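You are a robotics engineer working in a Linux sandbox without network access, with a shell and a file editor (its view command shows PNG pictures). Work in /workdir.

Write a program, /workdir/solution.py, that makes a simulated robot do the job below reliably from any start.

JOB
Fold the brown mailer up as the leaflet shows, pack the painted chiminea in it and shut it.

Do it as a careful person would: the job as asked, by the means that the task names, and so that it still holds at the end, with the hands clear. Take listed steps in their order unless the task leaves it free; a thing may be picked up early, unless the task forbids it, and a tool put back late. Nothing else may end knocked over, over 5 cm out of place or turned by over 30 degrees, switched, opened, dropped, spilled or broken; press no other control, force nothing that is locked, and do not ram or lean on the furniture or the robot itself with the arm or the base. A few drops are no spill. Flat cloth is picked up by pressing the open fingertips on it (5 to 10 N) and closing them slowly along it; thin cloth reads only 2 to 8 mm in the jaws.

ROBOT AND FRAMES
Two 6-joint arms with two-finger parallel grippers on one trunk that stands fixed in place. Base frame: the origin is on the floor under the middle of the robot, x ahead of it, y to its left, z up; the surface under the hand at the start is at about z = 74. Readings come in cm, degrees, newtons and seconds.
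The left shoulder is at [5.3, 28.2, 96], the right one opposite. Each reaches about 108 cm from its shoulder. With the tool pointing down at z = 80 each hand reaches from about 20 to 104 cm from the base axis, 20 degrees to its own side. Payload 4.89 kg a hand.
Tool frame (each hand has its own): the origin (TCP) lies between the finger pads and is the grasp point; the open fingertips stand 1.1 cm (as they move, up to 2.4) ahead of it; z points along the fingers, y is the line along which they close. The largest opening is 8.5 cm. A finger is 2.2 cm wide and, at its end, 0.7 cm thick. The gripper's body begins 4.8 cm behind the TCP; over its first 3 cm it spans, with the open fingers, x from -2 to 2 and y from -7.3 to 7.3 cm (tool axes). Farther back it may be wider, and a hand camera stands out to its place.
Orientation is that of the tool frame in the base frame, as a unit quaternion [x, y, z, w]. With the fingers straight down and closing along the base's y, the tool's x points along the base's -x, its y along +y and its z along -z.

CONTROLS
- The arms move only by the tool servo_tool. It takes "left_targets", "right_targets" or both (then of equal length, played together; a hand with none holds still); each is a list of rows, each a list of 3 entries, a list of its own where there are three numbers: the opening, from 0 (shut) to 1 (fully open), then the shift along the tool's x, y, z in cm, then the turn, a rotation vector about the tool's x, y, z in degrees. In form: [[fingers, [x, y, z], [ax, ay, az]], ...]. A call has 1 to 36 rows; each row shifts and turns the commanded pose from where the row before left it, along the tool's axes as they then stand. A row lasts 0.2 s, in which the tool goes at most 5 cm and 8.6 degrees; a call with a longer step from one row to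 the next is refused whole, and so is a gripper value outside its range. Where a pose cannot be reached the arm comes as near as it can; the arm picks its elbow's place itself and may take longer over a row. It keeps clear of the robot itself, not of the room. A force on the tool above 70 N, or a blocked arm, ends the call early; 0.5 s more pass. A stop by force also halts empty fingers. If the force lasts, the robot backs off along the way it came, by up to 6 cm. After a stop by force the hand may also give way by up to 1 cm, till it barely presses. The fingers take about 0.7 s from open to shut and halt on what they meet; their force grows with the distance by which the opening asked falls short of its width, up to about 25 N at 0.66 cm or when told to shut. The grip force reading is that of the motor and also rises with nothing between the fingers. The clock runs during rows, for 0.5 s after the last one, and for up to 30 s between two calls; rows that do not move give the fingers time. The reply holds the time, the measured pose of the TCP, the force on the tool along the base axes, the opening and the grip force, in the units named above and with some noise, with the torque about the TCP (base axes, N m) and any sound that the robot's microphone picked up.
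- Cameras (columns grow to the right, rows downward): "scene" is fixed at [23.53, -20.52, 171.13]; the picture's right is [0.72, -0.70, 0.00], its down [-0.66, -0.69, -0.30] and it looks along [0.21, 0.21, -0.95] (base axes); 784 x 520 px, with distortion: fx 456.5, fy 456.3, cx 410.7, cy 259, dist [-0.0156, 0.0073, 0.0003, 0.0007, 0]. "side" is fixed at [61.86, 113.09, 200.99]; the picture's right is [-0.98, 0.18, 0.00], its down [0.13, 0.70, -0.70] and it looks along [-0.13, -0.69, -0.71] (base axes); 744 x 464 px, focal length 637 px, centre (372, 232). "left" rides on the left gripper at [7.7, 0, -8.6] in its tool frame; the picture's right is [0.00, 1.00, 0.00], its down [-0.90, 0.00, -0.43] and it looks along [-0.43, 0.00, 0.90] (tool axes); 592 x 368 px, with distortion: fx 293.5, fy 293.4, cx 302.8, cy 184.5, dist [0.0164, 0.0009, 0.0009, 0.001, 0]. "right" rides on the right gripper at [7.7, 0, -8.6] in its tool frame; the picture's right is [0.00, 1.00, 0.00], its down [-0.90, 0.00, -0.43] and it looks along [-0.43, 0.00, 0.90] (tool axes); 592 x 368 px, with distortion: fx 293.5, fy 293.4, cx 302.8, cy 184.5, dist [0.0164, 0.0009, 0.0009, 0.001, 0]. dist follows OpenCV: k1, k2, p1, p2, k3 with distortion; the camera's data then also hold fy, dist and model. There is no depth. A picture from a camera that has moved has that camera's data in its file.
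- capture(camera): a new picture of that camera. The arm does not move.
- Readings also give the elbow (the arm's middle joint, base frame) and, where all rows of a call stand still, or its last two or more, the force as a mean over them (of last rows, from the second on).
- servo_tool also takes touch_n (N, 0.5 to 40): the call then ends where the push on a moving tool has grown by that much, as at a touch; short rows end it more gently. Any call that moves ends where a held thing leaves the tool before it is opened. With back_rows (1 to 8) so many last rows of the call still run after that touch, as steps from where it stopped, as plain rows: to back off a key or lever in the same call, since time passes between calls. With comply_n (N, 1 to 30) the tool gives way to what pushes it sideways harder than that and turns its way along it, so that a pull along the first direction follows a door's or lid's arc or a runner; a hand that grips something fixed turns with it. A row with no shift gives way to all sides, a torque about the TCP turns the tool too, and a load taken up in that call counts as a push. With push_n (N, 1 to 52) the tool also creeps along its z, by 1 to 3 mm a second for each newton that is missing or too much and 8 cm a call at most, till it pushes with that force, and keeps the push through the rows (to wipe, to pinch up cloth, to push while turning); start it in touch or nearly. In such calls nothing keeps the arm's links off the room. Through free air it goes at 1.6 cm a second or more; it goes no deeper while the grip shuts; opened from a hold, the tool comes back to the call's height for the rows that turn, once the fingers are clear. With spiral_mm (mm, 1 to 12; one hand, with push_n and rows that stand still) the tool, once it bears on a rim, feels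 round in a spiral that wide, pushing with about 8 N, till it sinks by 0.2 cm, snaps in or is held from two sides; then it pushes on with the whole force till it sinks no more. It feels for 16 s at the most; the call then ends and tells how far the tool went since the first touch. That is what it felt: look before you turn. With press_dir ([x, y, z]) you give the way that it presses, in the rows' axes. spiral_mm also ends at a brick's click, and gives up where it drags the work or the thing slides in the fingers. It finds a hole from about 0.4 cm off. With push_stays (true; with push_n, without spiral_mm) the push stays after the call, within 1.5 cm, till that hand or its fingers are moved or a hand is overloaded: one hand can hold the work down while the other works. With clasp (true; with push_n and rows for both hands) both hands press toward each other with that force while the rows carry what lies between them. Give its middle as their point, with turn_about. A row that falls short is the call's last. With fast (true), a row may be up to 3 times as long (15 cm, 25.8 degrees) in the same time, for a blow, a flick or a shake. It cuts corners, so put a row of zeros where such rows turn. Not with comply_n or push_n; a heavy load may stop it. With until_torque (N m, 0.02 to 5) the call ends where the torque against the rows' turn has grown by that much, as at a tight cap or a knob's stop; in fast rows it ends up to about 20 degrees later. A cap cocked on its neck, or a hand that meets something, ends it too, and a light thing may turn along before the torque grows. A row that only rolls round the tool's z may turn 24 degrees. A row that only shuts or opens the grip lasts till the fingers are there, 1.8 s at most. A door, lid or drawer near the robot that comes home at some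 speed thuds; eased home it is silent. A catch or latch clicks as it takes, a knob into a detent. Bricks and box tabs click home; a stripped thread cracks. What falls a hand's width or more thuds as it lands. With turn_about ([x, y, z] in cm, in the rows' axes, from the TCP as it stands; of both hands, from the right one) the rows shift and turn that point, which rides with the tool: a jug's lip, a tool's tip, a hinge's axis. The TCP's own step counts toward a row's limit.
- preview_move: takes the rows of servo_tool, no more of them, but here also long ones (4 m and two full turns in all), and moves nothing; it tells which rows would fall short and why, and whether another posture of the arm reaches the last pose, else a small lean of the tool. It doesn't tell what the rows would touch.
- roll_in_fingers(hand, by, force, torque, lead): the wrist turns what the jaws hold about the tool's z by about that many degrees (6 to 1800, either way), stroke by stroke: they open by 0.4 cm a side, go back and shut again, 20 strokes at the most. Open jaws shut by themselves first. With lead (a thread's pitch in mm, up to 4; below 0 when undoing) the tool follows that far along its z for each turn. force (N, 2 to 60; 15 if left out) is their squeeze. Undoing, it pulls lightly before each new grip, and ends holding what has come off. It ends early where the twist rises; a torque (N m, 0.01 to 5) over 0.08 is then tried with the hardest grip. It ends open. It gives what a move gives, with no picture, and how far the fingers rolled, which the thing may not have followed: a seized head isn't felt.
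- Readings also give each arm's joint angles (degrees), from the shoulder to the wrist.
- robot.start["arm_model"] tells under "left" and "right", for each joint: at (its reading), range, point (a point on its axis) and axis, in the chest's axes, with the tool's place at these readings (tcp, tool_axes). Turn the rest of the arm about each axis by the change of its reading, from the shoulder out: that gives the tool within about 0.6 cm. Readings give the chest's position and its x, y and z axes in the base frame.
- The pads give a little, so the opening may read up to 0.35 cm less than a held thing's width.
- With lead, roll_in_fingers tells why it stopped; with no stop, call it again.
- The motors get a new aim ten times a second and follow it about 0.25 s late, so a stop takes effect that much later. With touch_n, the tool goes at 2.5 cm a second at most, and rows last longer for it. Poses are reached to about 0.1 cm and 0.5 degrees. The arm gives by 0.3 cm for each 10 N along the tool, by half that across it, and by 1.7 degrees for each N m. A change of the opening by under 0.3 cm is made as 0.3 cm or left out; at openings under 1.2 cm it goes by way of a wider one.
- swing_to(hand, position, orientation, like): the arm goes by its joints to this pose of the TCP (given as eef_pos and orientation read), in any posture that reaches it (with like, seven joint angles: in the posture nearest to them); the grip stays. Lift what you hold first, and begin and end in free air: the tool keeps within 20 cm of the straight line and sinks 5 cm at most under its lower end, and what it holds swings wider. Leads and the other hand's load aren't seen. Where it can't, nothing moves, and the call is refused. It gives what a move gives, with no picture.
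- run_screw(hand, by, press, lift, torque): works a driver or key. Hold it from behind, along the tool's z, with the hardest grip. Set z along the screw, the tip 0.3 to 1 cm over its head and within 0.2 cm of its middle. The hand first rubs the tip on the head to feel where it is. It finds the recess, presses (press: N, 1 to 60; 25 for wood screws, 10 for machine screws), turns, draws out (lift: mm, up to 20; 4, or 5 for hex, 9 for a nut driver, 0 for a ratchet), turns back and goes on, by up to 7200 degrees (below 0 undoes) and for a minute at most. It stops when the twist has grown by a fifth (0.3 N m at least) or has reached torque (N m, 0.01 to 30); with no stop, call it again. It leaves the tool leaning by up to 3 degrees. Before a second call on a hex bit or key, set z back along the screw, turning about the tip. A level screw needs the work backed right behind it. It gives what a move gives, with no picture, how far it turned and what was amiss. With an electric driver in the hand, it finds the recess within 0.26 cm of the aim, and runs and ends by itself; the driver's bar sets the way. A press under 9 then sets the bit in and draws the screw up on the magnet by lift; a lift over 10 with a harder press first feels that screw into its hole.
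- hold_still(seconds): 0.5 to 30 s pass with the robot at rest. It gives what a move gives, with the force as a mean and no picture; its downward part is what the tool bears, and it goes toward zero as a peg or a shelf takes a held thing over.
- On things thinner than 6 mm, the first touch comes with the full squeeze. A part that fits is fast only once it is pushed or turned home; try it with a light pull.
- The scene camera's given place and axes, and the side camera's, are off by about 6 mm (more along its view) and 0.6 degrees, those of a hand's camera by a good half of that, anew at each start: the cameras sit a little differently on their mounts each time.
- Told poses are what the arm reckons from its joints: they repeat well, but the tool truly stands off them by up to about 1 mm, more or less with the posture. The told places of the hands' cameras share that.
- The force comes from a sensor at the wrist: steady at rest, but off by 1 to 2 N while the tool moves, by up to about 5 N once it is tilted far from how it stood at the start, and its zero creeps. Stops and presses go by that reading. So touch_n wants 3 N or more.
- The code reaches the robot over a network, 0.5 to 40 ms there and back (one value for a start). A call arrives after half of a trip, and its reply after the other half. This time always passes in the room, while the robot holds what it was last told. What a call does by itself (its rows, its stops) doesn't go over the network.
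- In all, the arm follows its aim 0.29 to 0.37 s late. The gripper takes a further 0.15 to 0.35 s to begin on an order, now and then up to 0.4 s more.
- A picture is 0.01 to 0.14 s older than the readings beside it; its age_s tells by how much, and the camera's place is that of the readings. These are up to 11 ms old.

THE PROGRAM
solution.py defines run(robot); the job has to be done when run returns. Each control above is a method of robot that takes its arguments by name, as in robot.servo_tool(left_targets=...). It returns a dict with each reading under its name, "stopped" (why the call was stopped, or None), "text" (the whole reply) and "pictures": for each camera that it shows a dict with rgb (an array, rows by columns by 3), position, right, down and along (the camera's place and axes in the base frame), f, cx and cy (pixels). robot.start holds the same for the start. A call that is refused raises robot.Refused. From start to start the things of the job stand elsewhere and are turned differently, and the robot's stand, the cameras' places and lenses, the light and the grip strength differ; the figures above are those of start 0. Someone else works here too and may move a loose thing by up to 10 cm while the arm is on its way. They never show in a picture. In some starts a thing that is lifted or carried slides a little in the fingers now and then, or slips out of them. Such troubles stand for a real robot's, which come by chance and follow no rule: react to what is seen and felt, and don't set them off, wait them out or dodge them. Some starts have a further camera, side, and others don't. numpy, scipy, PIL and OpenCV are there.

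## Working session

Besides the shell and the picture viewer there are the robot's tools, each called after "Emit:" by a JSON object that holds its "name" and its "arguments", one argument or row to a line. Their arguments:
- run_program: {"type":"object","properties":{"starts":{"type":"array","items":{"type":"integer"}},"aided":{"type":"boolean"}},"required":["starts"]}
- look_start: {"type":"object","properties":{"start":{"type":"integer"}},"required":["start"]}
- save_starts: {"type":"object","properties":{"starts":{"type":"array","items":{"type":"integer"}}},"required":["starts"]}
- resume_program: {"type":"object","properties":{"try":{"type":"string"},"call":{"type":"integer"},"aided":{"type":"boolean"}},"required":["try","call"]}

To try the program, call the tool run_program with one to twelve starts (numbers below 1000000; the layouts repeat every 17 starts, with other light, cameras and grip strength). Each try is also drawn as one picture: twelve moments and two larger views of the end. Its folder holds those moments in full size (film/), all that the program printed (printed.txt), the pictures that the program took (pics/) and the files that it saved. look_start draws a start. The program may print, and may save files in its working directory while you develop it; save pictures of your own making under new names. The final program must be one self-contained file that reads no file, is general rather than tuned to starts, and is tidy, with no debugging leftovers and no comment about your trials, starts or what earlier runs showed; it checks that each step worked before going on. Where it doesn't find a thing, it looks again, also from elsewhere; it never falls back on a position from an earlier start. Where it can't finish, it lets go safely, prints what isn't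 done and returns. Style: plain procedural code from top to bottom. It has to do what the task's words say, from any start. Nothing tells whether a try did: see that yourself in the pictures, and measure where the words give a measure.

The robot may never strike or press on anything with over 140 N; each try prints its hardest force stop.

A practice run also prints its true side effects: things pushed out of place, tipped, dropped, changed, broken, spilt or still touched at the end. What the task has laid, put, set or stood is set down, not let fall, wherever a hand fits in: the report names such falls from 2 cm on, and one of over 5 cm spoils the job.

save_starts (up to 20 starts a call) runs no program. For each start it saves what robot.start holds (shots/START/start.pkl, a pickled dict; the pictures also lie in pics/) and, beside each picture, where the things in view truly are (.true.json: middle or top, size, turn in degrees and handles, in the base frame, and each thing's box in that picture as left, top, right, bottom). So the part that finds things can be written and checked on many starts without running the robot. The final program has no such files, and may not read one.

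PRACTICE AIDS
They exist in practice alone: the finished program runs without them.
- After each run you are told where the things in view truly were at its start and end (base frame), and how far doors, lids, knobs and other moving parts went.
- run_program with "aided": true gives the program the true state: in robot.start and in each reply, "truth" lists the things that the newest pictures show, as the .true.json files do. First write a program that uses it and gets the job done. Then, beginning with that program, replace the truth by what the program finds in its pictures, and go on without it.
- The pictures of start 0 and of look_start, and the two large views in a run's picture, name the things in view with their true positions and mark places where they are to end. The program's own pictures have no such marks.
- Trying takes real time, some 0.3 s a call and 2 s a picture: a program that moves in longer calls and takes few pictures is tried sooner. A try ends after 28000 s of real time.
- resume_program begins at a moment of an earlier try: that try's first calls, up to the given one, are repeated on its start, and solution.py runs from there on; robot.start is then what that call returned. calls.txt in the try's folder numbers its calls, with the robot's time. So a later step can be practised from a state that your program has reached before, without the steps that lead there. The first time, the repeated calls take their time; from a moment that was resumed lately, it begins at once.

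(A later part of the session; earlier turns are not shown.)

View /tmp/a.png

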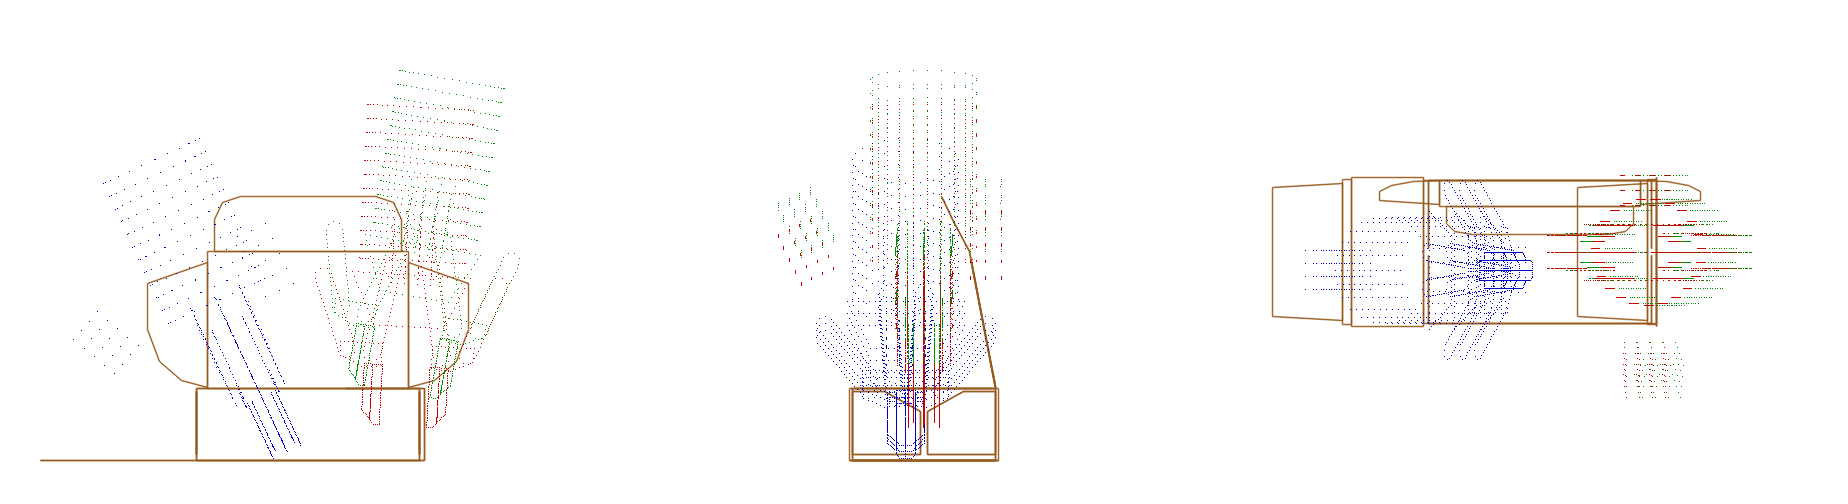

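```bash
cd /workdir; ls; ls dev; cat dev/lib.py
```

```text
dev
pics
runs
shots
solution.py
start0
__pycache__
boxm.py
layouts.py
lg.py
lib.py
mont.py
stages.py
vis.py
import numpy as np, cv2, pickle, os, sys
from scipy.spatial.transform import Rotation as Rot
np.set_printoptions(precision=2, suppress=True, linewidth=200)
A = lambda *v: np.array(v, float)
S = {}
HANDS = ('left', 'right')
DOWN = np.diag([-1., 1, -1])
def rot(ax, deg): return Rot.from_euler(ax, deg, degrees=True).as_matrix()
def unit(v): return np.asarray(v, float) / np.linalg.norm(v)
def frame(z, y):
    z = unit(z); y = unit(np.asarray(y, float) - z * (z @ y))
    return np.column_stack([np.cross(y, z), y, z])
def meas(h):
    r = S['r']
    return np.array(r[h + '_eef_pos'], float), Rot.from_quat(r[h + '_orientation']).as_matrix()
def sync(h):
    S[h] = (*meas(h), S[h][2] if h in S else S['r'][h + '_grip_width'] / 8.5)
def init(robot):
    S['robot'] = robot; S['r'] = robot.start; S['n'] = 0; S['truth'] = {}
    note(robot.start); S['arm'] = robot.start.get('arm_model')
    for h in HANDS: sync(h)
def note(r):
    for t in r.get('truth', []) or []:
        t = dict(t); t['n'] = S['n']; S['truth'][t['name']] = t
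def call(name, **k):
    S['n'] += 1
    r = getattr(S['robot'], name)(**k)
    note(r)
    ex = [l for l in extra(r) if l.strip()]
    if ex and name != 'capture': print('   #%d' % S['n'], *ex)
    open('log.txt', 'a').write('#%d %s %s\n%s\n' % (S['n'], name, {a: b for a, b in k.items() if 'targets' not in a}, r['text']))
    if 'left_eef_pos' in r: S['r'] = r
    return r
def cap(c): return call('capture', camera=c)['pictures'][c]
def ang(R0, R1): return np.degrees(np.linalg.norm(Rot.from_matrix(R0.T @ R1).as_rotvec()))
def move(left=None, right=None, v=4.0, w=8.0, rest=0, **opt):
    paths = {h: p for h, p in (('left', left), ('right', right)) if p is not None}
    m = max(map(len, paths.values()))
    rows = {h: [] for h in paths}
    cur = {h: S[h] for h in paths}
    for i in range(m):
        nxt = {h: p[min(i, len(p) - 1)] for h, p in paths.items()}
        n = int(max(1, *[np.ceil(max(np.linalg.norm(nxt[h][0] - cur[h][0]) / v, ang(cur[h][1], nxt[h][1]) / w) - 1e-6) for h in paths]))
        for h in paths:
            (p0, R0, g0), (p1, R1, g1) = cur[h], nxt[h]
            rv = Rot.from_matrix(R0.T @ R1).as_rotvec() / n
            Rc = R0
            for k in range(n):
                rows[h].append([float(np.clip(g1, 0, 1)), (Rc.T @ (p1 - p0) / n).tolist(), np.degrees(rv).tolist()])
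                Rc = Rc @ Rot.from_rotvec(rv).as_matrix()
        cur = nxt
    for h in paths: rows[h] += [[rows[h][-1][0], [0, 0, 0], [0, 0, 0]]] * rest
    N = len(next(iter(rows.values())))
    for i in range(0, N, 36):
        r = call('servo_tool', **{h + '_targets': rows[h][i:i + 36] for h in paths}, **opt)
        short = 'out of reach' in r['text']
        if r['stopped'] or short: break
    for h in paths: S[h] = cur[h]
    if r['stopped'] or short or 'push_n' in opt or 'comply_n' in opt:
        for h in paths: sync(h)
    r['bad'] = short or (bool(r['stopped']) and 'as much as was asked' not in r['stopped'])
    return r
def extra(r):
    return [l for l in r['text'].split('\n') if not l.startswith(('time_s', 'left_', 'right_', 'chest', 'truth')) and 'joints allow' not in l and 'stops so far' not in l and 'as much as was asked' not in l]
SHORT = {'front wall': 'F', 'back wall': 'B', 'lid': 'lid', 'tuck flap': 'tuck', 'left front ear': 'LFe', 'right front ear': 'RFe', 'left back ear': 'LBe', 'right back ear': 'RBe',
         'left outer wall': 'Lo', 'left wall top': 'Lt', 'left inner wall': 'Li', 'right outer wall': 'Ro', 'right wall top': 'Rt', 'right inner wall': 'Ri', 'left lid wing': 'Lw', 'right lid wing': 'Rw'}
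def angles():
    T = S['truth']; out = []
    for k, s in SHORT.items():
        t = T.get('brown mailer ' + k)
        if t and abs(t['now']) > 0.9: out.append('%s=%.0f%s' % (s, t['now'], '' if t['n'] == S['n'] else '?'))
    m = T.get('brown mailer')
    if m: out.append('box %s %s t%s%s' % (m['centre'], m['yaw'], m['tilt'], '' if m['n'] == S['n'] else '?'))
    return ' '.join(out)
def show(tag='', hands=HANDS):
    r = S['r']
    print('%d %s t=%.1f' % (S['n'], tag, r['time_s']), *['| %s d%s F%s w%.2f' % (h[0], meas(h)[0] - S[h][0], np.array(r[h + '_contact_force']), r[h + '_grip_width']) for h in hands], '|', angles())
def truebox():
    m = S['truth']['brown mailer']
    S['box'] = (A(m['centre'][0], m['centre'][1], 74.0), rot('z', m['yaw']))
def tipz(g):
    return np.interp(g, (0, .1, .25, .5, .75, 1), (2.38, 2.43, 2.42, 2.24, 1.79, 1.09))
def at(p, R, g=0., off=(0, 0, 0)):
    """pose that puts the point `off` (tool axes, from the middle of the fingertips) at box point p"""
    c, B = S['box']; Rw = B @ R
    return (c + B @ A(*p) - Rw @ (A(*off) + A(0, 0, tipz(g))), Rw, g)
def shifted(h, d, g=None):
    p, R, g0 = S[h]
    return (p + A(*d), R, g0 if g is None else g)
def save(name):
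    d = {k: v for k, v in S.items() if k != 'robot'}
    pickle.dump(d, open('ck_%s.pkl' % name, 'wb')); print('CHECKPOINT', name, 'call', S['n'])
def load(robot, run, name):
    S.update(pickle.load(open('/workdir/runs/%s/ck_%s.pkl' % (run, name), 'rb')))
    S['robot'] = robot; S['r'] = robot.start

def tip(h):
    c, B = S['box']; p, R = meas(h)
    return B.T @ (p + R[:, 2] * tipz(S[h][2]) - c)
def fbox(h): return S['box'][1].T @ np.array(S['r'][h + '_contact_force'])
def show(tag='', hands=HANDS):
    r = S['r']
    f = lambda v, d=2: ','.join('%.*f' % (d, x) for x in v)
    print('%d %s t=%.0f' % (S['n'], tag, r['time_s']), *['| %s (%s) F(%s) w%.2f' % (h[0], f(tip(h)), f(fbox(h), 1), r[h + '_grip_width']) for h in hands], '|', angles())
def press(h, n=15, rest=6):
    return move(**{h: [S[h]]}, rest=rest, push_n=n, push_stays=True, press_dir=list(S[h][1].T @ A(0, 0, -1)))
def bd(*d): return S['box'][1] @ A(*d)
def drag(h, c1, yaw1, n=8, v=1, w=3):
    truebox()
    c0,B0=S['box']; p,R,g=S[h]; B1=rot('z',yaw1); c1=A(*c1,74)
    return move(**{h:[(c1+B1@B0.T@(p-c0),B1@B0.T@R,g)]},v=v,w=w,push_n=n,press_dir=list(R.T@A(0,0,-1)))

def lean(theta, az, roll=0):
    """fingers down, body leaning by theta toward azimuth az (box axes); roll 0: camera on the upper side"""
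    return rot('z', az) @ rot('y', theta) @ DOWN @ rot('z', roll)

def _prism(poly, xw, step=.12):
    P = np.array(poly, float); out = []
    for a, b in zip(P, np.roll(P, -1, 0)):
        for t in np.linspace(0, 1, max(2, int(np.linalg.norm(b - a) / step) + 1)):
            q = a + (b - a) * t
            out += [(x, q[0], q[1]) for x in (-xw, 0, xw)]
    return out
def _link(a, b, r, xw):
    a, b = A(*a), A(*b); d = unit(b - a) * r; n = A(-d[1], d[0])
    return _prism([a - d, a - .7 * d + .7 * n, a + n, b + n, b + .7 * d + .7 * n, b + d, b + .7 * d - .7 * n, b - n, a - n, a - .7 * d - .7 * n], xw, .3)
_G = {}
def grip_points(g):
    """points on the gripper, tool axes, from the middle of the fingertips"""
    if g in _G: return _G[g]
    h = 4.25 * g; T = tipz(g)
    f = _prism([(h, 0), (h + .43, 0), (h + .7, -.35), (h + .7, -4.3), (h, -4.3)], 1.1)
    f += _prism([(h + .7, -.4), (h + 1.3, -1.0), (h + 1.3, -4.3), (h + .7, -4.3)], .75)
    f += _prism([(h + .1, -4.2), (h + 1.5, -4.1), (h + 3.0, -4.8), (h + 3.1, -5.8), (h + .1, -5.8)], 1.3, .3)
    f += _link((h + .8, -5.1), (1.3, -9.2 - T), .6, 1.9)
    e = (np.interp(g, (0, .5, 1), (5.8, 6.4, 6.5)), np.interp(g, (0, .5, 1), (-7.1, -8.3, -9.7)) - T)
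    f += _link((h + 2.6, -5.3), e, .6, 1.2)
    f = np.array(f); f = np.vstack([f, f * A(1, -1, 1)])
    b = _prism([(-2.5, -4.8), (2.5, -4.8), (4.2, -8.5), (-4.2, -8.5)], 2.0, .4)
    b += [(3.8 * np.cos(a), 3.8 * np.sin(a), z) for a in np.linspace(0, 6.28, 24) for z in np.arange(-9.5, -21, -1)]
    b += [(x, y, z) for x in np.linspace(-5.5, -3.3, 3) for y in np.linspace(-1.6, 1.6, 4) for z in np.linspace(-13, -8.3, 5)]
    b += [tuple(A(7.7, 0, -8.6) + a * A(-.43, 0, .9) + c * A(.9, 0, .43) + A(0, y, 0)) for a in np.linspace(-3.6, 0.2, 5) for c in np.linspace(-1.3, 1.3, 4) for y in np.linspace(-1.4, 1.4, 4)]
    _G[g] = np.vstack([f, np.array(b) - A(0, 0, T)])
    return _G[g]
def push_pose(hinge, u0, n0, phi, L, s, r, R, g=0., span=(-99, 99), gap=0., t=.14):
    """tip at radius r and s along the hinge, just touching the outer face of a panel of length L folded by phi from u0 toward n0"""
    u0, n0 = A(*u0), A(*n0); a = np.radians(phi)
    u = u0 * np.cos(a) + n0 * np.sin(a); n = n0 * np.cos(a) - u0 * np.sin(a); e = np.abs(np.cross(u0, n0))
    P = grip_points(g) @ R.T
    m = (P @ u + r <= L) & (P @ e + s >= span[0]) & (P @ e + s <= span[1])
    return at(A(*hinge) + e * s + u * r - n * ((P[m] @ n).max() + t + gap), R, g)
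def push_pose(hinge, u0, n0, phi, L, s, depth, R, g=0., span=(-99, 99), gap=0., t=.14):
    """fingertips `depth` past the free edge and s along the hinge, just touching the outer face of a panel of length L folded by phi from u0 toward n0"""
    u0, n0 = A(*u0), A(*n0); a = np.radians(phi)
    u = u0 * np.cos(a) + n0 * np.sin(a); n = n0 * np.cos(a) - u0 * np.sin(a); e = np.abs(np.cross(u0, n0))
    z = unit((R[:, 2] @ u, R[:, 2] @ n))
    m = unit(A(z[1], -z[0]) + A(0, 1)) if z[1] < 0 else A(0, 1)
    q = A(L, 0) + depth * (z if z[1] < 0 else A(-1, 0))
    P = grip_points(g) @ R.T
    P = P[(P @ e + s >= span[0]) & (P @ e + s <= span[1])]
    Q = np.column_stack([P @ u, P @ n]) + q
    mm = np.where(np.abs(m) < 1e-6, 1e-6, m)
    t0, t1 = (A(0, -t) - Q) / mm, (A(L, t) - Q) / mm
    lo, hi = np.minimum(t0, t1).max(1), np.maximum(t0, t1).min(1)
    q = q + m * (lo[lo <= hi].min() - gap)
    return at(A(*hinge) + e * s + u * q[0] + n * q[1], R, g)

def fk(h, q):
    m = S['arm'][h]; R = np.eye(3); t = np.zeros(3); pts = []; axes = []
    for i in range(7):
        a, p = A(*m['axis'][i]), A(*m['point'][i]) + A(0, 0, 96)
        pts.append(R @ p + t); axes.append(R @ a)
        if i != 2:
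            Q = Rot.from_rotvec(unit(a) * np.radians(q[i] - m['at'][i])).as_matrix()
            t = t + R @ (p - Q @ p); R = R @ Q
    return R @ (A(*m['tcp']) + A(0, 0, 96)) + t, R @ np.array(m['tool_axes']).T, np.array(pts), np.array(axes)
def ik(h, p, R, q):
    q = np.array(q, float)
    for _ in range(60):
        p1, R1, pts, axes = fk(h, q)
        e = np.r_[p - p1, 30 * Rot.from_matrix(R @ R1.T).as_rotvec()]
        if np.linalg.norm(e) < .02: break
        J = np.vstack([np.cross(axes, p1 - pts).T, 30 * axes.T])
        d = J.T @ np.linalg.solve(J @ J.T + .5 * np.eye(6), e)
        q += np.degrees(d * min(1, .3 / np.abs(d).max()))
    return q, np.linalg.norm(e)
def joints(h): return A(*S['r'][h + '_joint angles'])
def solve(h, p, R, q=None):
    q = joints(h) if q is None else q
    p0, R0 = fk(h, q)[:2]
    tilt = Rot.align_vectors([R[:, 2]], [R0[:, 2]])[0]
    for t in (.25, .5, .75, 1):
        q, e = ik(h, p0 + (p - p0) * t, Rot.from_rotvec(tilt.as_rotvec() * t).as_matrix() @ R0, q)
    M = fk(h, q)[1].T @ R
    q[6] -= np.degrees(np.arctan2(M[1, 0], M[0, 0]))
    q, e = ik(h, p, R, q)
    q[6] = (q[6] + 180) % 360 - 180
    return q, e
def way(h, pose, n=6):
    """straight way for the TCP with the wrist turning inside its range"""
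    p0, R0, g0 = S[h]; p1, R1, g1 = pose
    q0 = joints(h); q1 = solve(h, p1, R1)[0]
    return [(p0 + (p1 - p0) * t, fk(h, q0 + (q1 - q0) * t)[1], g1) for t in np.arange(1, n) / n] + [pose]
def go(left=None, right=None, **k):
    return move(**{h: way(h, w) for h, w in (('left', left), ('right', right)) if w is not None}, **k)

def raw(*names):
    T = S['truth']; inv = {v: k for k, v in SHORT.items()}
    return ' '.join('%s=%s' % (n, T['brown mailer ' + inv[n]]['now']) for n in names if 'brown mailer ' + inv[n] in T)
def boxyaw(): B = S['box'][1]; return np.degrees(np.arctan2(B[1, 0], B[0, 0]))
def side_roll(az):
    """+-90: the roll that leaves the camera toward the robot"""
    return 90 if np.sin(np.radians(az + boxyaw())) > 0 else -90
def blade(E, az, th, u, z, g=1.):
    """lower finger's inner tip edge at u outside of edge point E, its heel z above the table"""
    r = side_roll(az); d = A(np.cos(np.radians(az)), np.sin(np.radians(az)))
    return at((*(A(*E) + d * u), z + .43 * np.sin(np.radians(th))), lean(th, az, r), g, (0, np.sign(r) * 4.25 * g, 0))
def lift_off(h, dz=6, g=None):
    move(**{h: [shifted(h, (0, 0, dz), g)]}, rest=2); sync(h)
def hold(h, pt, R, n=6, g=0., off=(0, 0, 0), z=.28):
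    go(**{h: at((*pt, z + 6), R, g, off)})
    move(**{h: [at((*pt, z + .6), R, g, off)]}, v=3, rest=2)
    move(**{h: [at((*pt, z - .5), R, g, off)]}, v=.15, touch_n=3)
    press(h, n)
from scipy.spatial import cKDTree
def cloud(pose):
    p, R, g = pose; g = round(g, 2)
    return (grip_points(g)[::3] + A(0, 0, tipz(g))) @ R.T + p
def gap(a, b): return cKDTree(cloud(a)).query(cloud(b))[0].min()
_move = move
def move(left=None, right=None, **k):
    L, R = left or [S['left']], right or [S['right']]
    for i in range(max(len(L), len(R))):
        a, b = L[min(i, len(L) - 1)], R[min(i, len(R) - 1)]
        if np.linalg.norm(a[0] - b[0]) < 30:
            d = gap(a, b)
            if d < .6: print('   !! hands %.1f apart at waypoint %d of call %d' % (d, i, S['n'] + 1)); break
    return _move(left, right, **k)

def preview(h, path):
    rows = []; p0, R0, g = S[h]
    for p1, R1, g in path:
        rows.append([g, (R0.T @ (p1 - p0)).tolist(), np.degrees(Rot.from_matrix(R0.T @ R1).as_rotvec()).tolist()]); p0, R0 = p1, R1
    return S['robot'].preview_move(**{h + '_targets': rows})
```

```bash
cd /workdir; cat dev/stages.py; cat solution.py
```

```text
from lib import *
def d2(az): return A(np.cos(np.radians(az)), np.sin(np.radians(az)), 0)
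UP = A(0, 0, 1)
def other(h): return 'left' if h == 'right' else 'right'
def transit(h, pose, z=14, **k):
    """up, across and down"""
    p0, R0, g0 = S[h]; p1, R1, g1 = pose; top = max(74 + z, p1[2])
    if p0[2] < top - .5: move(**{h: [(A(p0[0], p0[1], top), R0, g0)]})
    move(**{h: way(h, (A(p1[0], p1[1], top), R1, g1)) + [pose]}, rest=2, **k)
def hold(h, pt, R, n=22, g=0., z=.28, top=14):
    low = (grip_points(g) @ R.T)[:, 2].min()
    transit(h, at((*pt, z - low + .7), R, g), top)
    move(**{h: [at((*pt, z - low - .5), R, g)]}, v=.15, touch_n=3)
    press(h, n)
def lead(p, az, th, roll, g):
    """flat side of the fingers leading against az, their leading tip edge at p"""
    return at(p, lean(th, az, roll), g, (1.1 if roll == 0 else -1.1, 0, 0))
def mean(h): return S['box'][1].T @ np.array(S['r'].get(h + '_mean force', S['r'][h + '_contact_force']))
def pad(p, az, th=3, g=1., roll=None):
    """outer finger's inner tip edge at p"""
    roll = roll or side_roll(az)
    return at(p, lean(th, az, roll), g, (0, np.sign(roll) * 4.25 * g, 0))
def turn_up(h, E, az, L, top=90, n=7, first=33, names=(), ztop=14, roll=None, tries=6, g=1., th=3):
    d = d2(az); E = A(*E, 0); roll = roll or side_roll(az)
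    P = lambda u, z: pad(E + d * u + UP * z, az, th, g, roll)
    here = lambda: tip(h) + lean(th, az, roll) @ A(0, np.sign(roll) * 4.25 * g, 0) - E
    sn = lambda a: np.sin(np.radians(a)); cs = lambda a: np.cos(np.radians(a))
    transit(h, P(.9, .6), ztop); f0 = mean(h)
    move(**{h: [P(.9, -.4)]}, v=.15, touch_n=3)
    z0 = here()[2]
    good = 0
    for k in range(tries):
        u = .55; f = 0; out = 'z0 %.2f' % z0
        move(**{h: [P(.9, z0), P(u, z0 - .08)]})
        for i in range(9):
            u -= np.clip((n - f) / 25, .08, .25)
            move(**{h: [P(u, z0 - .08)]}, rest=3); f = (mean(h) - f0) @ d
            if f > n - 1.2: break
        out += ' u %.2f N%.1f' % (u, f); first = 45 if good else 36
        arc = lambda a: P((L - min(a, 30) / 150) * cs(a) - L + u, z0 + (L - min(a, 30) / 150) * sn(a))
        move(**{h: [arc(a) for a in np.linspace(0, first, first // 5 + 1)[1:]]})
        f = fbox(h) - f0; out += ' -> z%.2f N%.1f Z%.1f %s' % (here()[2], f @ d, f[2], raw(*names))
        good += np.linalg.norm(f) > 2
        if good == 2: print('  ', S['n'], out); break
        move(**{h: [P(u + .3, z0 + L * sn(first)), P(u + 1.2, z0 + L * sn(first)), P(.9, z0 + .3)]}, rest=2); print('  ', S['n'], out, 'free', raw(*names))
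    else: return None
    if not top:
        move(**{h: [P(u + .3, z0 + L * sn(first)), P(u + 1.2, z0 + L * sn(first))]}, rest=2); print('   free', raw(*names)); return u + .25
    move(**{h: [P(L * cs(a) - L + .1, z0 + L * .7) for a in np.linspace(55, top, 6)]}, rest=2); print('  ', S['n'], 'up', here().round(2), (fbox(h) - f0).round(1), raw(*names), boxerr())
    return u + .25
def against(H, az, L, phi, depth, th, roll, g):
    """leading tip edge pushing a panel of length L hinged at H and folded by phi"""
    d = d2(az); a = np.radians(phi); t = np.radians(th)
    u = d * np.cos(a) + UP * np.sin(a); n = d * np.sin(a) - UP * np.cos(a)
    e = A(*H, .14) + u * L + n * .14
    p = e - depth * (u if phi > 90 - th else d * np.sin(t) + UP * np.cos(t))
    return lead(p, az, th, roll, g)
def carry(h, c1, yaw1, via=None, **k):
    """move the gripped box to centre c1, yaw1"""
    c0, B0 = S['box']; p, R, g = S[h]; y0 = boxyaw(); K = A(0, 4.1, 0)
    K0 = c0 + B0 @ K; K1 = A(*c1, 74) + rot('z', yaw1) @ K
    path = []
    def pose(Kw, yaw):
        B = rot('z', yaw); c = Kw - B @ K
        return (c + B @ B0.T @ (p - c0), B @ B0.T @ R, g)
    Kv = K1 if via is None else A(*via, 74)
    path = [pose(Kv, y0)] + [pose(Kv, y) for y in np.linspace(y0, yaw1, int(abs(yaw1 - y0) / 8) + 2)[1:]] + [pose(K1, yaw1)]
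    r = move(**{h: path}, v=2.5, w=7, rest=2, **k)
    S['box'] = (A(*c1, 74), rot('z', yaw1))
    return r
def boxerr():
    m = S['truth']['brown mailer']; c, B = S['box']
    return 'err %s %.0f' % ((B.T @ (A(*m['centre']) - c))[:2].round(1), m['yaw'] - boxyaw())
def park_chim(to, yaw1):
    t = S['truth']['painted chiminea']; c = A(*t['centre'][:2], 74); n = d2(t['yaw'] + 90)
    R = rot('z', t['yaw'] + 90) @ DOWN
    if R[0, 0] > 0: R = R @ rot('z', 180)
    p = c + n * 1.2 + UP * (.35 + 2.4)
    transit('right', (p + UP * 3, R, .7)); move(right=[(p, R, .7)], rest=1)
    move(right=[(p, R, 0.)], rest=4); print('chim grip', S['r']['right_grip_width'])
    turn = (yaw1 - t['yaw'] + 90) % 180 - 90
    q = A(*to, p[2]); R1 = rot('z', turn) @ R
    move(right=[(p + UP * .8, R, 0.), (q + UP * .8, R1, 0.), (q, R1, 0.)], v=3, rest=2)
    move(right=[(q, R1, .7)], rest=3); move(right=[(q + UP * 10, R1, .7)])
def wallpt(X, Y, sgn, phi, r, out=.14):
    """point on the outer face of a wall hinged at Y that lay toward sgn*Y when flat"""
    a = np.radians(phi)
    return A(X, Y + sgn * (r * np.cos(a) + out * np.sin(a)), .14 + r * np.sin(a) - out * np.cos(a))
def shut(p, az, th, roll=None):
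    """shut fingers, the leading corner of their tip at p"""
    roll = roll or side_roll(az)
    return at(p, lean(th, az, roll), 0., (0, -np.sign(roll) * .55, 0))
def pinch_top(h, X, Y, sgn, R, z):
    move(**{h: [at((X, Y + sgn * (.6 - 4.25 * g), z), R, g) for g in (1, 1, .85, .7, .55, .4, .25)] + [at((X, Y, z), R, .25)]}, rest=2)
    move(**{h: [at((X, Y, z), R, 0.)]}, rest=4); show('gripped', [h])
def look(): cap('side'); truebox()
def seat(h, sgn, n=10):
    p, R, g = S[h]
    move(**{h: [(p + bd(0, -.55 * sgn, -.83) * 2, R, g)]}, v=.15, touch_n=n); show('seat', [h])
def front_wall():
    truebox()
    h = 'right' if boxyaw() > -115 else 'left'; o = other(h); s = 1 if h == 'right' else -1; X = 3 * s
    hold(o, (-1.5 * s, .5), lean(50, 90, side_roll(90)), 26)
    turn_up(h, (X, -10.24), -90, 5.11, names=['F'])
    R = lean(0, -90, side_roll(-90))
    pinch_top(h, X, -5.13, -1, R, 1.5)
    lift_off(o, 14)
    return h
def lid_up():
    look(); X = -2
    hold('right', (2.5, 12.3), lean(50, -90, side_roll(-90)), 26)
    turn_up('left', (X, 24.6), 90, 4.41, names=['B', 'lid', 'tuck'])
    R = lean(0, 90, side_roll(90))
    pinch_top('left', X, 20.19, 1, R, 1.9)
    lift_off('right', 8); hold('right', (16, 0), lean(35, 0, 0), 26); show('flap', ['right'])
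    save('tuck')
def lid_over(X=-2):
    R = lean(0, 90, side_roll(90))
    G = lambda phi, g=0.: at(wallpt(X, 5.13, 1, phi, np.interp(phi, (0, 20), (15.06, 14.85)), 0) + A(0, 0, 1.8), R, g)
    move(left=[G(phi) for phi in np.arange(5, 101, 5)]); show('lid', ['left'])
    move(left=[G(phi) for phi in np.arange(90, 54, -10)] + [G(55, .6)] * 5 + [at((X, 15, 19), R, .6), at((X, 20, 19), R, 0.)], rest=2); show('free', ['left'])
    X = 2; path = [shut(wallpt(X, 5.13, 1, phi, r), 90, th) for phi, r, th in
        ((40, 14, 25), (50, 14, 25), (60, 13.5, 25), (70, 13, 25), (80, 12, 25), (90, 11, 25), (100, 9, 25), (110, 6.5, 22), (120, 4.2, 18), (130, 4.1, 15), (138, 4.1, 12))]
    move(left=[shut((X, 21.5, 16), 90, 20), shut((X, 20.5, 9.5), 90, 20)] + path[:5]); show('80', ['left'])
    move(left=path[5:9]); show('120', ['left'])
    move(left=path[9:], rest=2); show('138', ['left']); seat('left', 1)
    move(left=path[-2:7:-1] + [shut((X, 11, 5), 90, 10), shut((X, 13, 20), 90, 3)], v=2.5); show('free', ['left'])
    lift_off('right', 14)
def front_over(h='left'):
    look(); o = other(h); s = 1 if o == 'right' else -1; X = 3 * s
    hold(o, (16 * s, 0), lean(35, 90 - 90 * s, 0), 26)
    path = [shut((X, -9.4, 1.6), -90, 5), shut((X, -7.6, 2.9), -90, 5)] + [shut(wallpt(X, -5.13, -1, phi, 4.1), -90, 12) for phi in (90, 100, 110, 120, 130, 138)]
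    transit(h, path[0], 10)
    move(**{h: path}, rest=2); show('front over', [h]); seat(h, -1)
    move(**{h: path[-2:1:-1] + [shut((X, -6.5, 4.2), -90, 12), shut((X, -6.5, 9), -90, 3)]}); show('free', [h])
    lift_off(o, 14)
def grip_wall(h, X=2.6, top=14):
    R = lean(0, -90, side_roll(-90))
    transit(h, at((X, -6.3, 1.2), R, .8), top)
    move(**{h: [at((X, -6.3, .7), R, .8), at((X, -5.9, .7), R, .6), at((X, -5.5, .7), R, .4), at((X, -5.13, .7), R, .2), at((X, -5.13, .7), R, 0.)]}, rest=5)
def let_go(h):
    move(**{h: [shifted(h, (0, 0, 0), .7)]}, rest=3); lift_off(h, 9)
def sd(a): return np.sin(np.radians(a))
def cd(a): return np.cos(np.radians(a))
def ear_path(s, t, top=172, r=3.6, z=1.0):
    """s: right/left, t: back/front"""
    az = 90 - 90 * s; R = lean(45, az, side_roll(az)); out = []
    for e in [-15] + list(np.linspace(0, top, 13)):
        k = .14 + 1.1 * abs(cd(e)) + .45 * max(sd(e), 0) + (.9 if e < 0 else 0)
        out.append(at((s * (7.97 + r * cd(e) + k * sd(e)), t * (5.13 - r * sd(e) + k * cd(e)), z), R, 0.))
    return out
def floor_pose(s): return (-1.5 * s, -1.3), lean(25, 90 + 90 * s, 180)
def ears(s, top=172):
    h = 'right' if s > 0 else 'left'; n = 'R' if s > 0 else 'L'
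    for t in (-1, 1):
        path = ear_path(s, t, top); p0 = path[0]; out = lambda p, *d: (p[0] + bd(*d), p[1], 0.)
        if t < 0: transit(h, out(p0, 3 * s, 0, 2), 12)
        else: move(**{h: [out(p0, 8 * s, -8, 8), out(p0, 8 * s, 0, 6), out(p0, 3 * s, 0, 1)]})
        move(**{h: path}, rest=2); show('ear', [h])
        move(**{h: [out(path[-1], 0, -t * 1.2, 2), out(path[-1], 2 * s, -t * 2, 7.5)]}, rest=2); show('free', [h])
def inner(s, X, z, w, th):
    """inner finger's pad edge at X, z"""
    az = 90 - 90 * s; roll = side_roll(az)
    return at((s * X, 0, z), lean(th, az, roll), w / 8.5, (0, -np.sign(roll) * w / 2, 0))
def roll_path(s, w=4.8):
    up = [inner(s, 8.33 + R * cd(a) + 1.25, max(.3, .14 + R * sd(a) - 1.5), w, th) for R, a, th in ((11.6, 9, 0), (10.9, 9, 0), (10.4, 17, 0), (10, 25, 0), (9.8, 35, 0), (9.8, 45, 0), (9.8, 55, 2), (9.9, 65, 4))]
    over = [inner(s, X, z, w, th) for X, z, th in ((11.5, 7.9, 6), (9.5, 8.2, 8), (7.5, 8.4, 10), (6.0, 8.1, 10), (4.9, 7.2, 10), (4.3, 6.3, 10), (4.0, 5.45, 10))]
    down = []
    for a in np.linspace(10, 84, 13):
        X = 7.65 - 3.65 * cd(a) - .14 * sd(a); z = 5.24 - 3.65 * sd(a) + .14 * cd(a)
        down.append(inner(s, X, z, np.interp(a, (10, 40), (8.75, 8.5)) - X, np.interp(a, (20, 60), (10, 0))))
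    return up, over, down
def ski(s):
    h = 'right' if s > 0 else 'left'; n = 'R' if s > 0 else 'L'; names = [n + 'o', n + 't', n + 'i']
    turn_up(h, (19.35 * s, 0), 90 - 90 * s, 5.5, top=0, names=names, g=.75, th=4, ztop=10)
import sys; sys.path.insert(0,'/workdir/dev')
from stages import *
def run(robot):
    init(robot)
    park_chim((50,-22),0)
    h=front_wall()
    move(left=[shifted('left',(0,12,3))])
    carry(h,(31.5,12),-90); show('carried',[h]); print(boxerr())
    let_go(h)
    lid_up()
    lid_over()
    save('a'); cap('side')
    move(left=[shifted('left',(0,16,0))])
    look(); grip_wall('right'); show('gripped',['right']); carry('right',(43,12),-90); print(boxerr()); let_go('right')
    move(right=[shifted('right',(0,-15,3))])
    front_over()
    save('b'); cap('side')
```

```bash
cd /workdir; cat dev/boxm.py; cat dev/mont.py; cat dev/vis.py; ls runs | tail -5; ls runs/036_start16 runs/036_start16/pics | head -60
```

```text
from lib import *
def _hinge(M, p, axis, deg):
    R = Rot.from_rotvec(A(*axis) * np.radians(deg)).as_matrix(); p = A(*p, .14); T = np.eye(4); T[:3, :3] = R; T[:3, 3] = p - R @ p
    return M @ T
def panels(**a):
    g = lambda k: a.get(k, 0); I = np.eye(4); out = {}
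    rect = lambda x0, x1, y0, y1: [(x0, y0), (x1, y0), (x1, y1), (x0, y1)]
    F = _hinge(I, (0, -5.13), (-1, 0, 0), g('F')); B = _hinge(I, (0, 5.13), (1, 0, 0), g('B'))
    L = _hinge(B, (0, 10.24), (1, 0, 0), g('lid')); T = _hinge(L, (0, 20.19), (1, 0, 0), g('tuck'))
    out['floor'] = (I, rect(-8.33, 8.33, -5.13, 5.13)); out['F'] = (F, rect(-7.97, 7.97, -10.24, -5.13)); out['B'] = (B, rect(-7.97, 7.97, 5.13, 10.24))
    out['lid'] = (L, rect(-7.2, 7.2, 10.24, 20.19)); out['tuck'] = (T, [(-6.7, 20.19), (6.7, 20.19), (6.7, 22.8), (6.1, 24.1), (4.8, 24.6), (-4.8, 24.6), (-6.1, 24.1), (-6.7, 22.8)])
    for n, s in (('R', 1), ('L', -1)):
        m = lambda P: [(s * x, y) for x, y in P]; ax = (0, -s, 0)
        for w, M, t in (('F', F, -1), ('B', B, 1)):
            out[n + w + 'e'] = (_hinge(M, (s * 7.97, 0), ax, g(n + w + 'e')), m([(7.97, 5.5 * t), (12.85, 5.5 * t), (12.85, 8.6 * t), (10.3, 10 * t), (7.97, 10 * t)]))
        out[n + 'w'] = (_hinge(L, (s * 7.2, 0), ax, g(n + 'w')), m([(7.2, 10.3), (9, 10.8), (10.6, 12.2), (11.45, 14.5), (11.45, 17.9), (7.2, 19.4)]))
        O = _hinge(I, (s * 8.33, 0), ax, g(n + 'o')); Tp = _hinge(O, (s * 13.43, 0), ax, g(n + 't')); In = _hinge(Tp, (s * 14.11, 0), ax, g(n + 'i'))
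        out[n + 'o'] = (O, m(rect(8.33, 13.43, -5.3, 5.3))); out[n + 't'] = (Tp, m(rect(13.43, 14.11, -5.2, 5.2))); out[n + 'i'] = (In, m([(14.11, -4.9), (19.1, -4.6), (19.1, 4.6), (14.11, 4.9)]))
    return out
def pdist(P, M, poly):
    Q = (P - M[:3, 3]) @ M[:3, :3] - A(0, 0, .14); V = np.array(poly); W = np.roll(V, -1, 0); e = W - V
    r = Q[:, None, :2] - V; t = np.clip((r * e).sum(2) / (e * e).sum(1), 0, 1); d = np.linalg.norm(r - t[..., None] * e, axis=2).min(1)
    cr = e[:, 0] * r[..., 1] - e[:, 1] * r[..., 0]; d[(cr >= 0).all(1) | (cr <= 0).all(1)] = 0
    return np.hypot(d, Q[:, 2]) - .14
def bcloud(pose):
    c, B = S['box']; p, R, g = pose; g = round(g, 2)
    return ((grip_points(g) + A(0, 0, tipz(g))) @ R.T + p - c) @ B
def clear(pose, lim=1., **a):
    P = bcloud(pose); d = {k: pdist(P, *v).min() for k, v in panels(**a).items()}; d['table'] = P[:, 2].min()
    return ' '.join('%s:%.2f' % kv for kv in d.items() if kv[1] < lim)
def now():
    T = S['truth']; return {s: T['brown mailer ' + k]['now'] for k, s in SHORT.items() if 'brown mailer ' + k in T}
def draw(poses, name='/tmp/a.png', views=((0, 2), (1, 2), (0, 1)), sc=14, **a):
    ims = []
    for i, j in views:
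        im = np.full((36 * sc, 44 * sc, 3), 255, np.uint8); oj = 33 if j == 2 else 18
        px = lambda Q: np.column_stack([(Q[:, i] + 22) * sc, (oj - Q[:, j]) * sc]).astype(np.int32)
        for k, (M, poly) in panels(**a).items():
            cv2.polylines(im, [px(np.column_stack([poly, np.full(len(poly), .14)]) @ M[:3, :3].T + M[:3, 3])], True, (30, 90, 150), 1, cv2.LINE_AA)
        for pose, col in zip(poses, ((200, 0, 0), (0, 140, 0), (0, 0, 200), (0, 0, 0))):
            for u in px(bcloud(pose)): cv2.circle(im, tuple(map(int, u)), 0, col)
        ims.append(im)
    cv2.imwrite(name, np.hstack(ims))
import sys,glob,cv2,numpy as np,json,os
sys.path.insert(0,'/workdir/dev')
from vis import *
# usage: mont.py run cams(comma) x,y,z halfsize first last
run=glob.glob('/workdir/runs/%s*'%sys.argv[1])[0]; cams=sys.argv[2].split(',')
P=np.array(eval(sys.argv[3]),float); hs=float(sys.argv[4])
fs=[f for f in sorted(glob.glob(run+'/pics/*.png')) if f.split('_')[-1][:-4] in cams and not os.path.basename(f).startswith('000')]
if len(sys.argv)>5: fs=eval('fs[%s]'%sys.argv[5])
W=int(os.environ.get('W',400)); NC=int(os.environ.get('NC',4)); out=[]
for f in fs:
    c=load(f); im=c['rgb'][:,:,::-1]
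    if 'left' in f or 'right' in f:
        t=np.zeros((W,W,3),np.uint8); k=cv2.resize(im,(W,W*368//592),interpolation=cv2.INTER_AREA); t[:k.shape[0]]=k
    else:
        u=project(c,P); r=c['f']*hs/np.linalg.norm(P-c['position']); s=W/(2*r)
        t=cv2.warpAffine(im,np.array([[s,0,W/2-s*u[0]],[0,s,W/2-s*u[1]]]),(W,W),flags=cv2.INTER_CUBIC)
    t=((t/255.)**.7*255).astype(np.uint8)
    cv2.putText(t,os.path.basename(f)[:-4],(4,14),0,.5,(0,0,255),1); out.append(t)
NC=min(NC,len(out))
while len(out)%NC: out.append(out[0]*0)
cv2.imwrite('/tmp/a.png',np.vstack([np.hstack(out[i:i+NC]) for i in range(0,len(out),NC)]))
import cv2, json, numpy as np
def load(path):
    c=json.load(open(path.replace('.png','.json')))
    c={k:(np.array(v,float) if isinstance(v,list) else v) for k,v in c.items()}
    c['rgb']=cv2.imread(path)[:,:,::-1].copy()
    return c
def project(c,P):
    P=np.asarray(P,float)-c['position']
    z=P@c['along']; x=P@c['right']/z; y=P@c['down']/z
    if 'dist' in c:
        k1,k2,p1,p2,k3=c['dist']; r2=x*x+y*y; k=1+k1*r2+k2*r2*r2+k3*r2**3
        x,y=x*k+2*p1*x*y+p2*(r2+2*x*x), y*k+p1*(r2+2*y*y)+2*p2*x*y
    return np.stack([c['cx']+c['f']*x, c['cy']+c.get('fy',c['f'])*y],-1)
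def rect(c,ctr,yaw,xr,yr,s,z):
    xs=np.arange(xr[0],xr[1],1/s); ys=np.arange(yr[1],yr[0],-1/s)
    X,Y=np.meshgrid(xs,ys); a=np.radians(yaw)
    P=np.stack([ctr[0]+X*np.cos(a)-Y*np.sin(a),ctr[1]+X*np.sin(a)+Y*np.cos(a),np.full_like(X,z)],-1)
    uv=project(c,P).astype(np.float32)
    return cv2.remap(c['rgb'],uv[...,0],uv[...,1],cv2.INTER_CUBIC)
032_start16
033_start16
034_start16
035_start16
036_start16
runs/036_start16:
calls.txt
ck_a.pkl
ck_b.pkl
ck_tuck.pkl
film
film.png
log.txt
pics
printed.txt
solution.py

runs/036_start16/pics:
000_left.json
000_left.png
000_right.json
000_right.png
000_scene.json
000_scene.png
000_side.json
000_side.png
059_side.json
059_side.png
118_side.json
118_side.png
120_side.json
120_side.png
128_side.json
128_side.png
139_side.json
139_side.png
```

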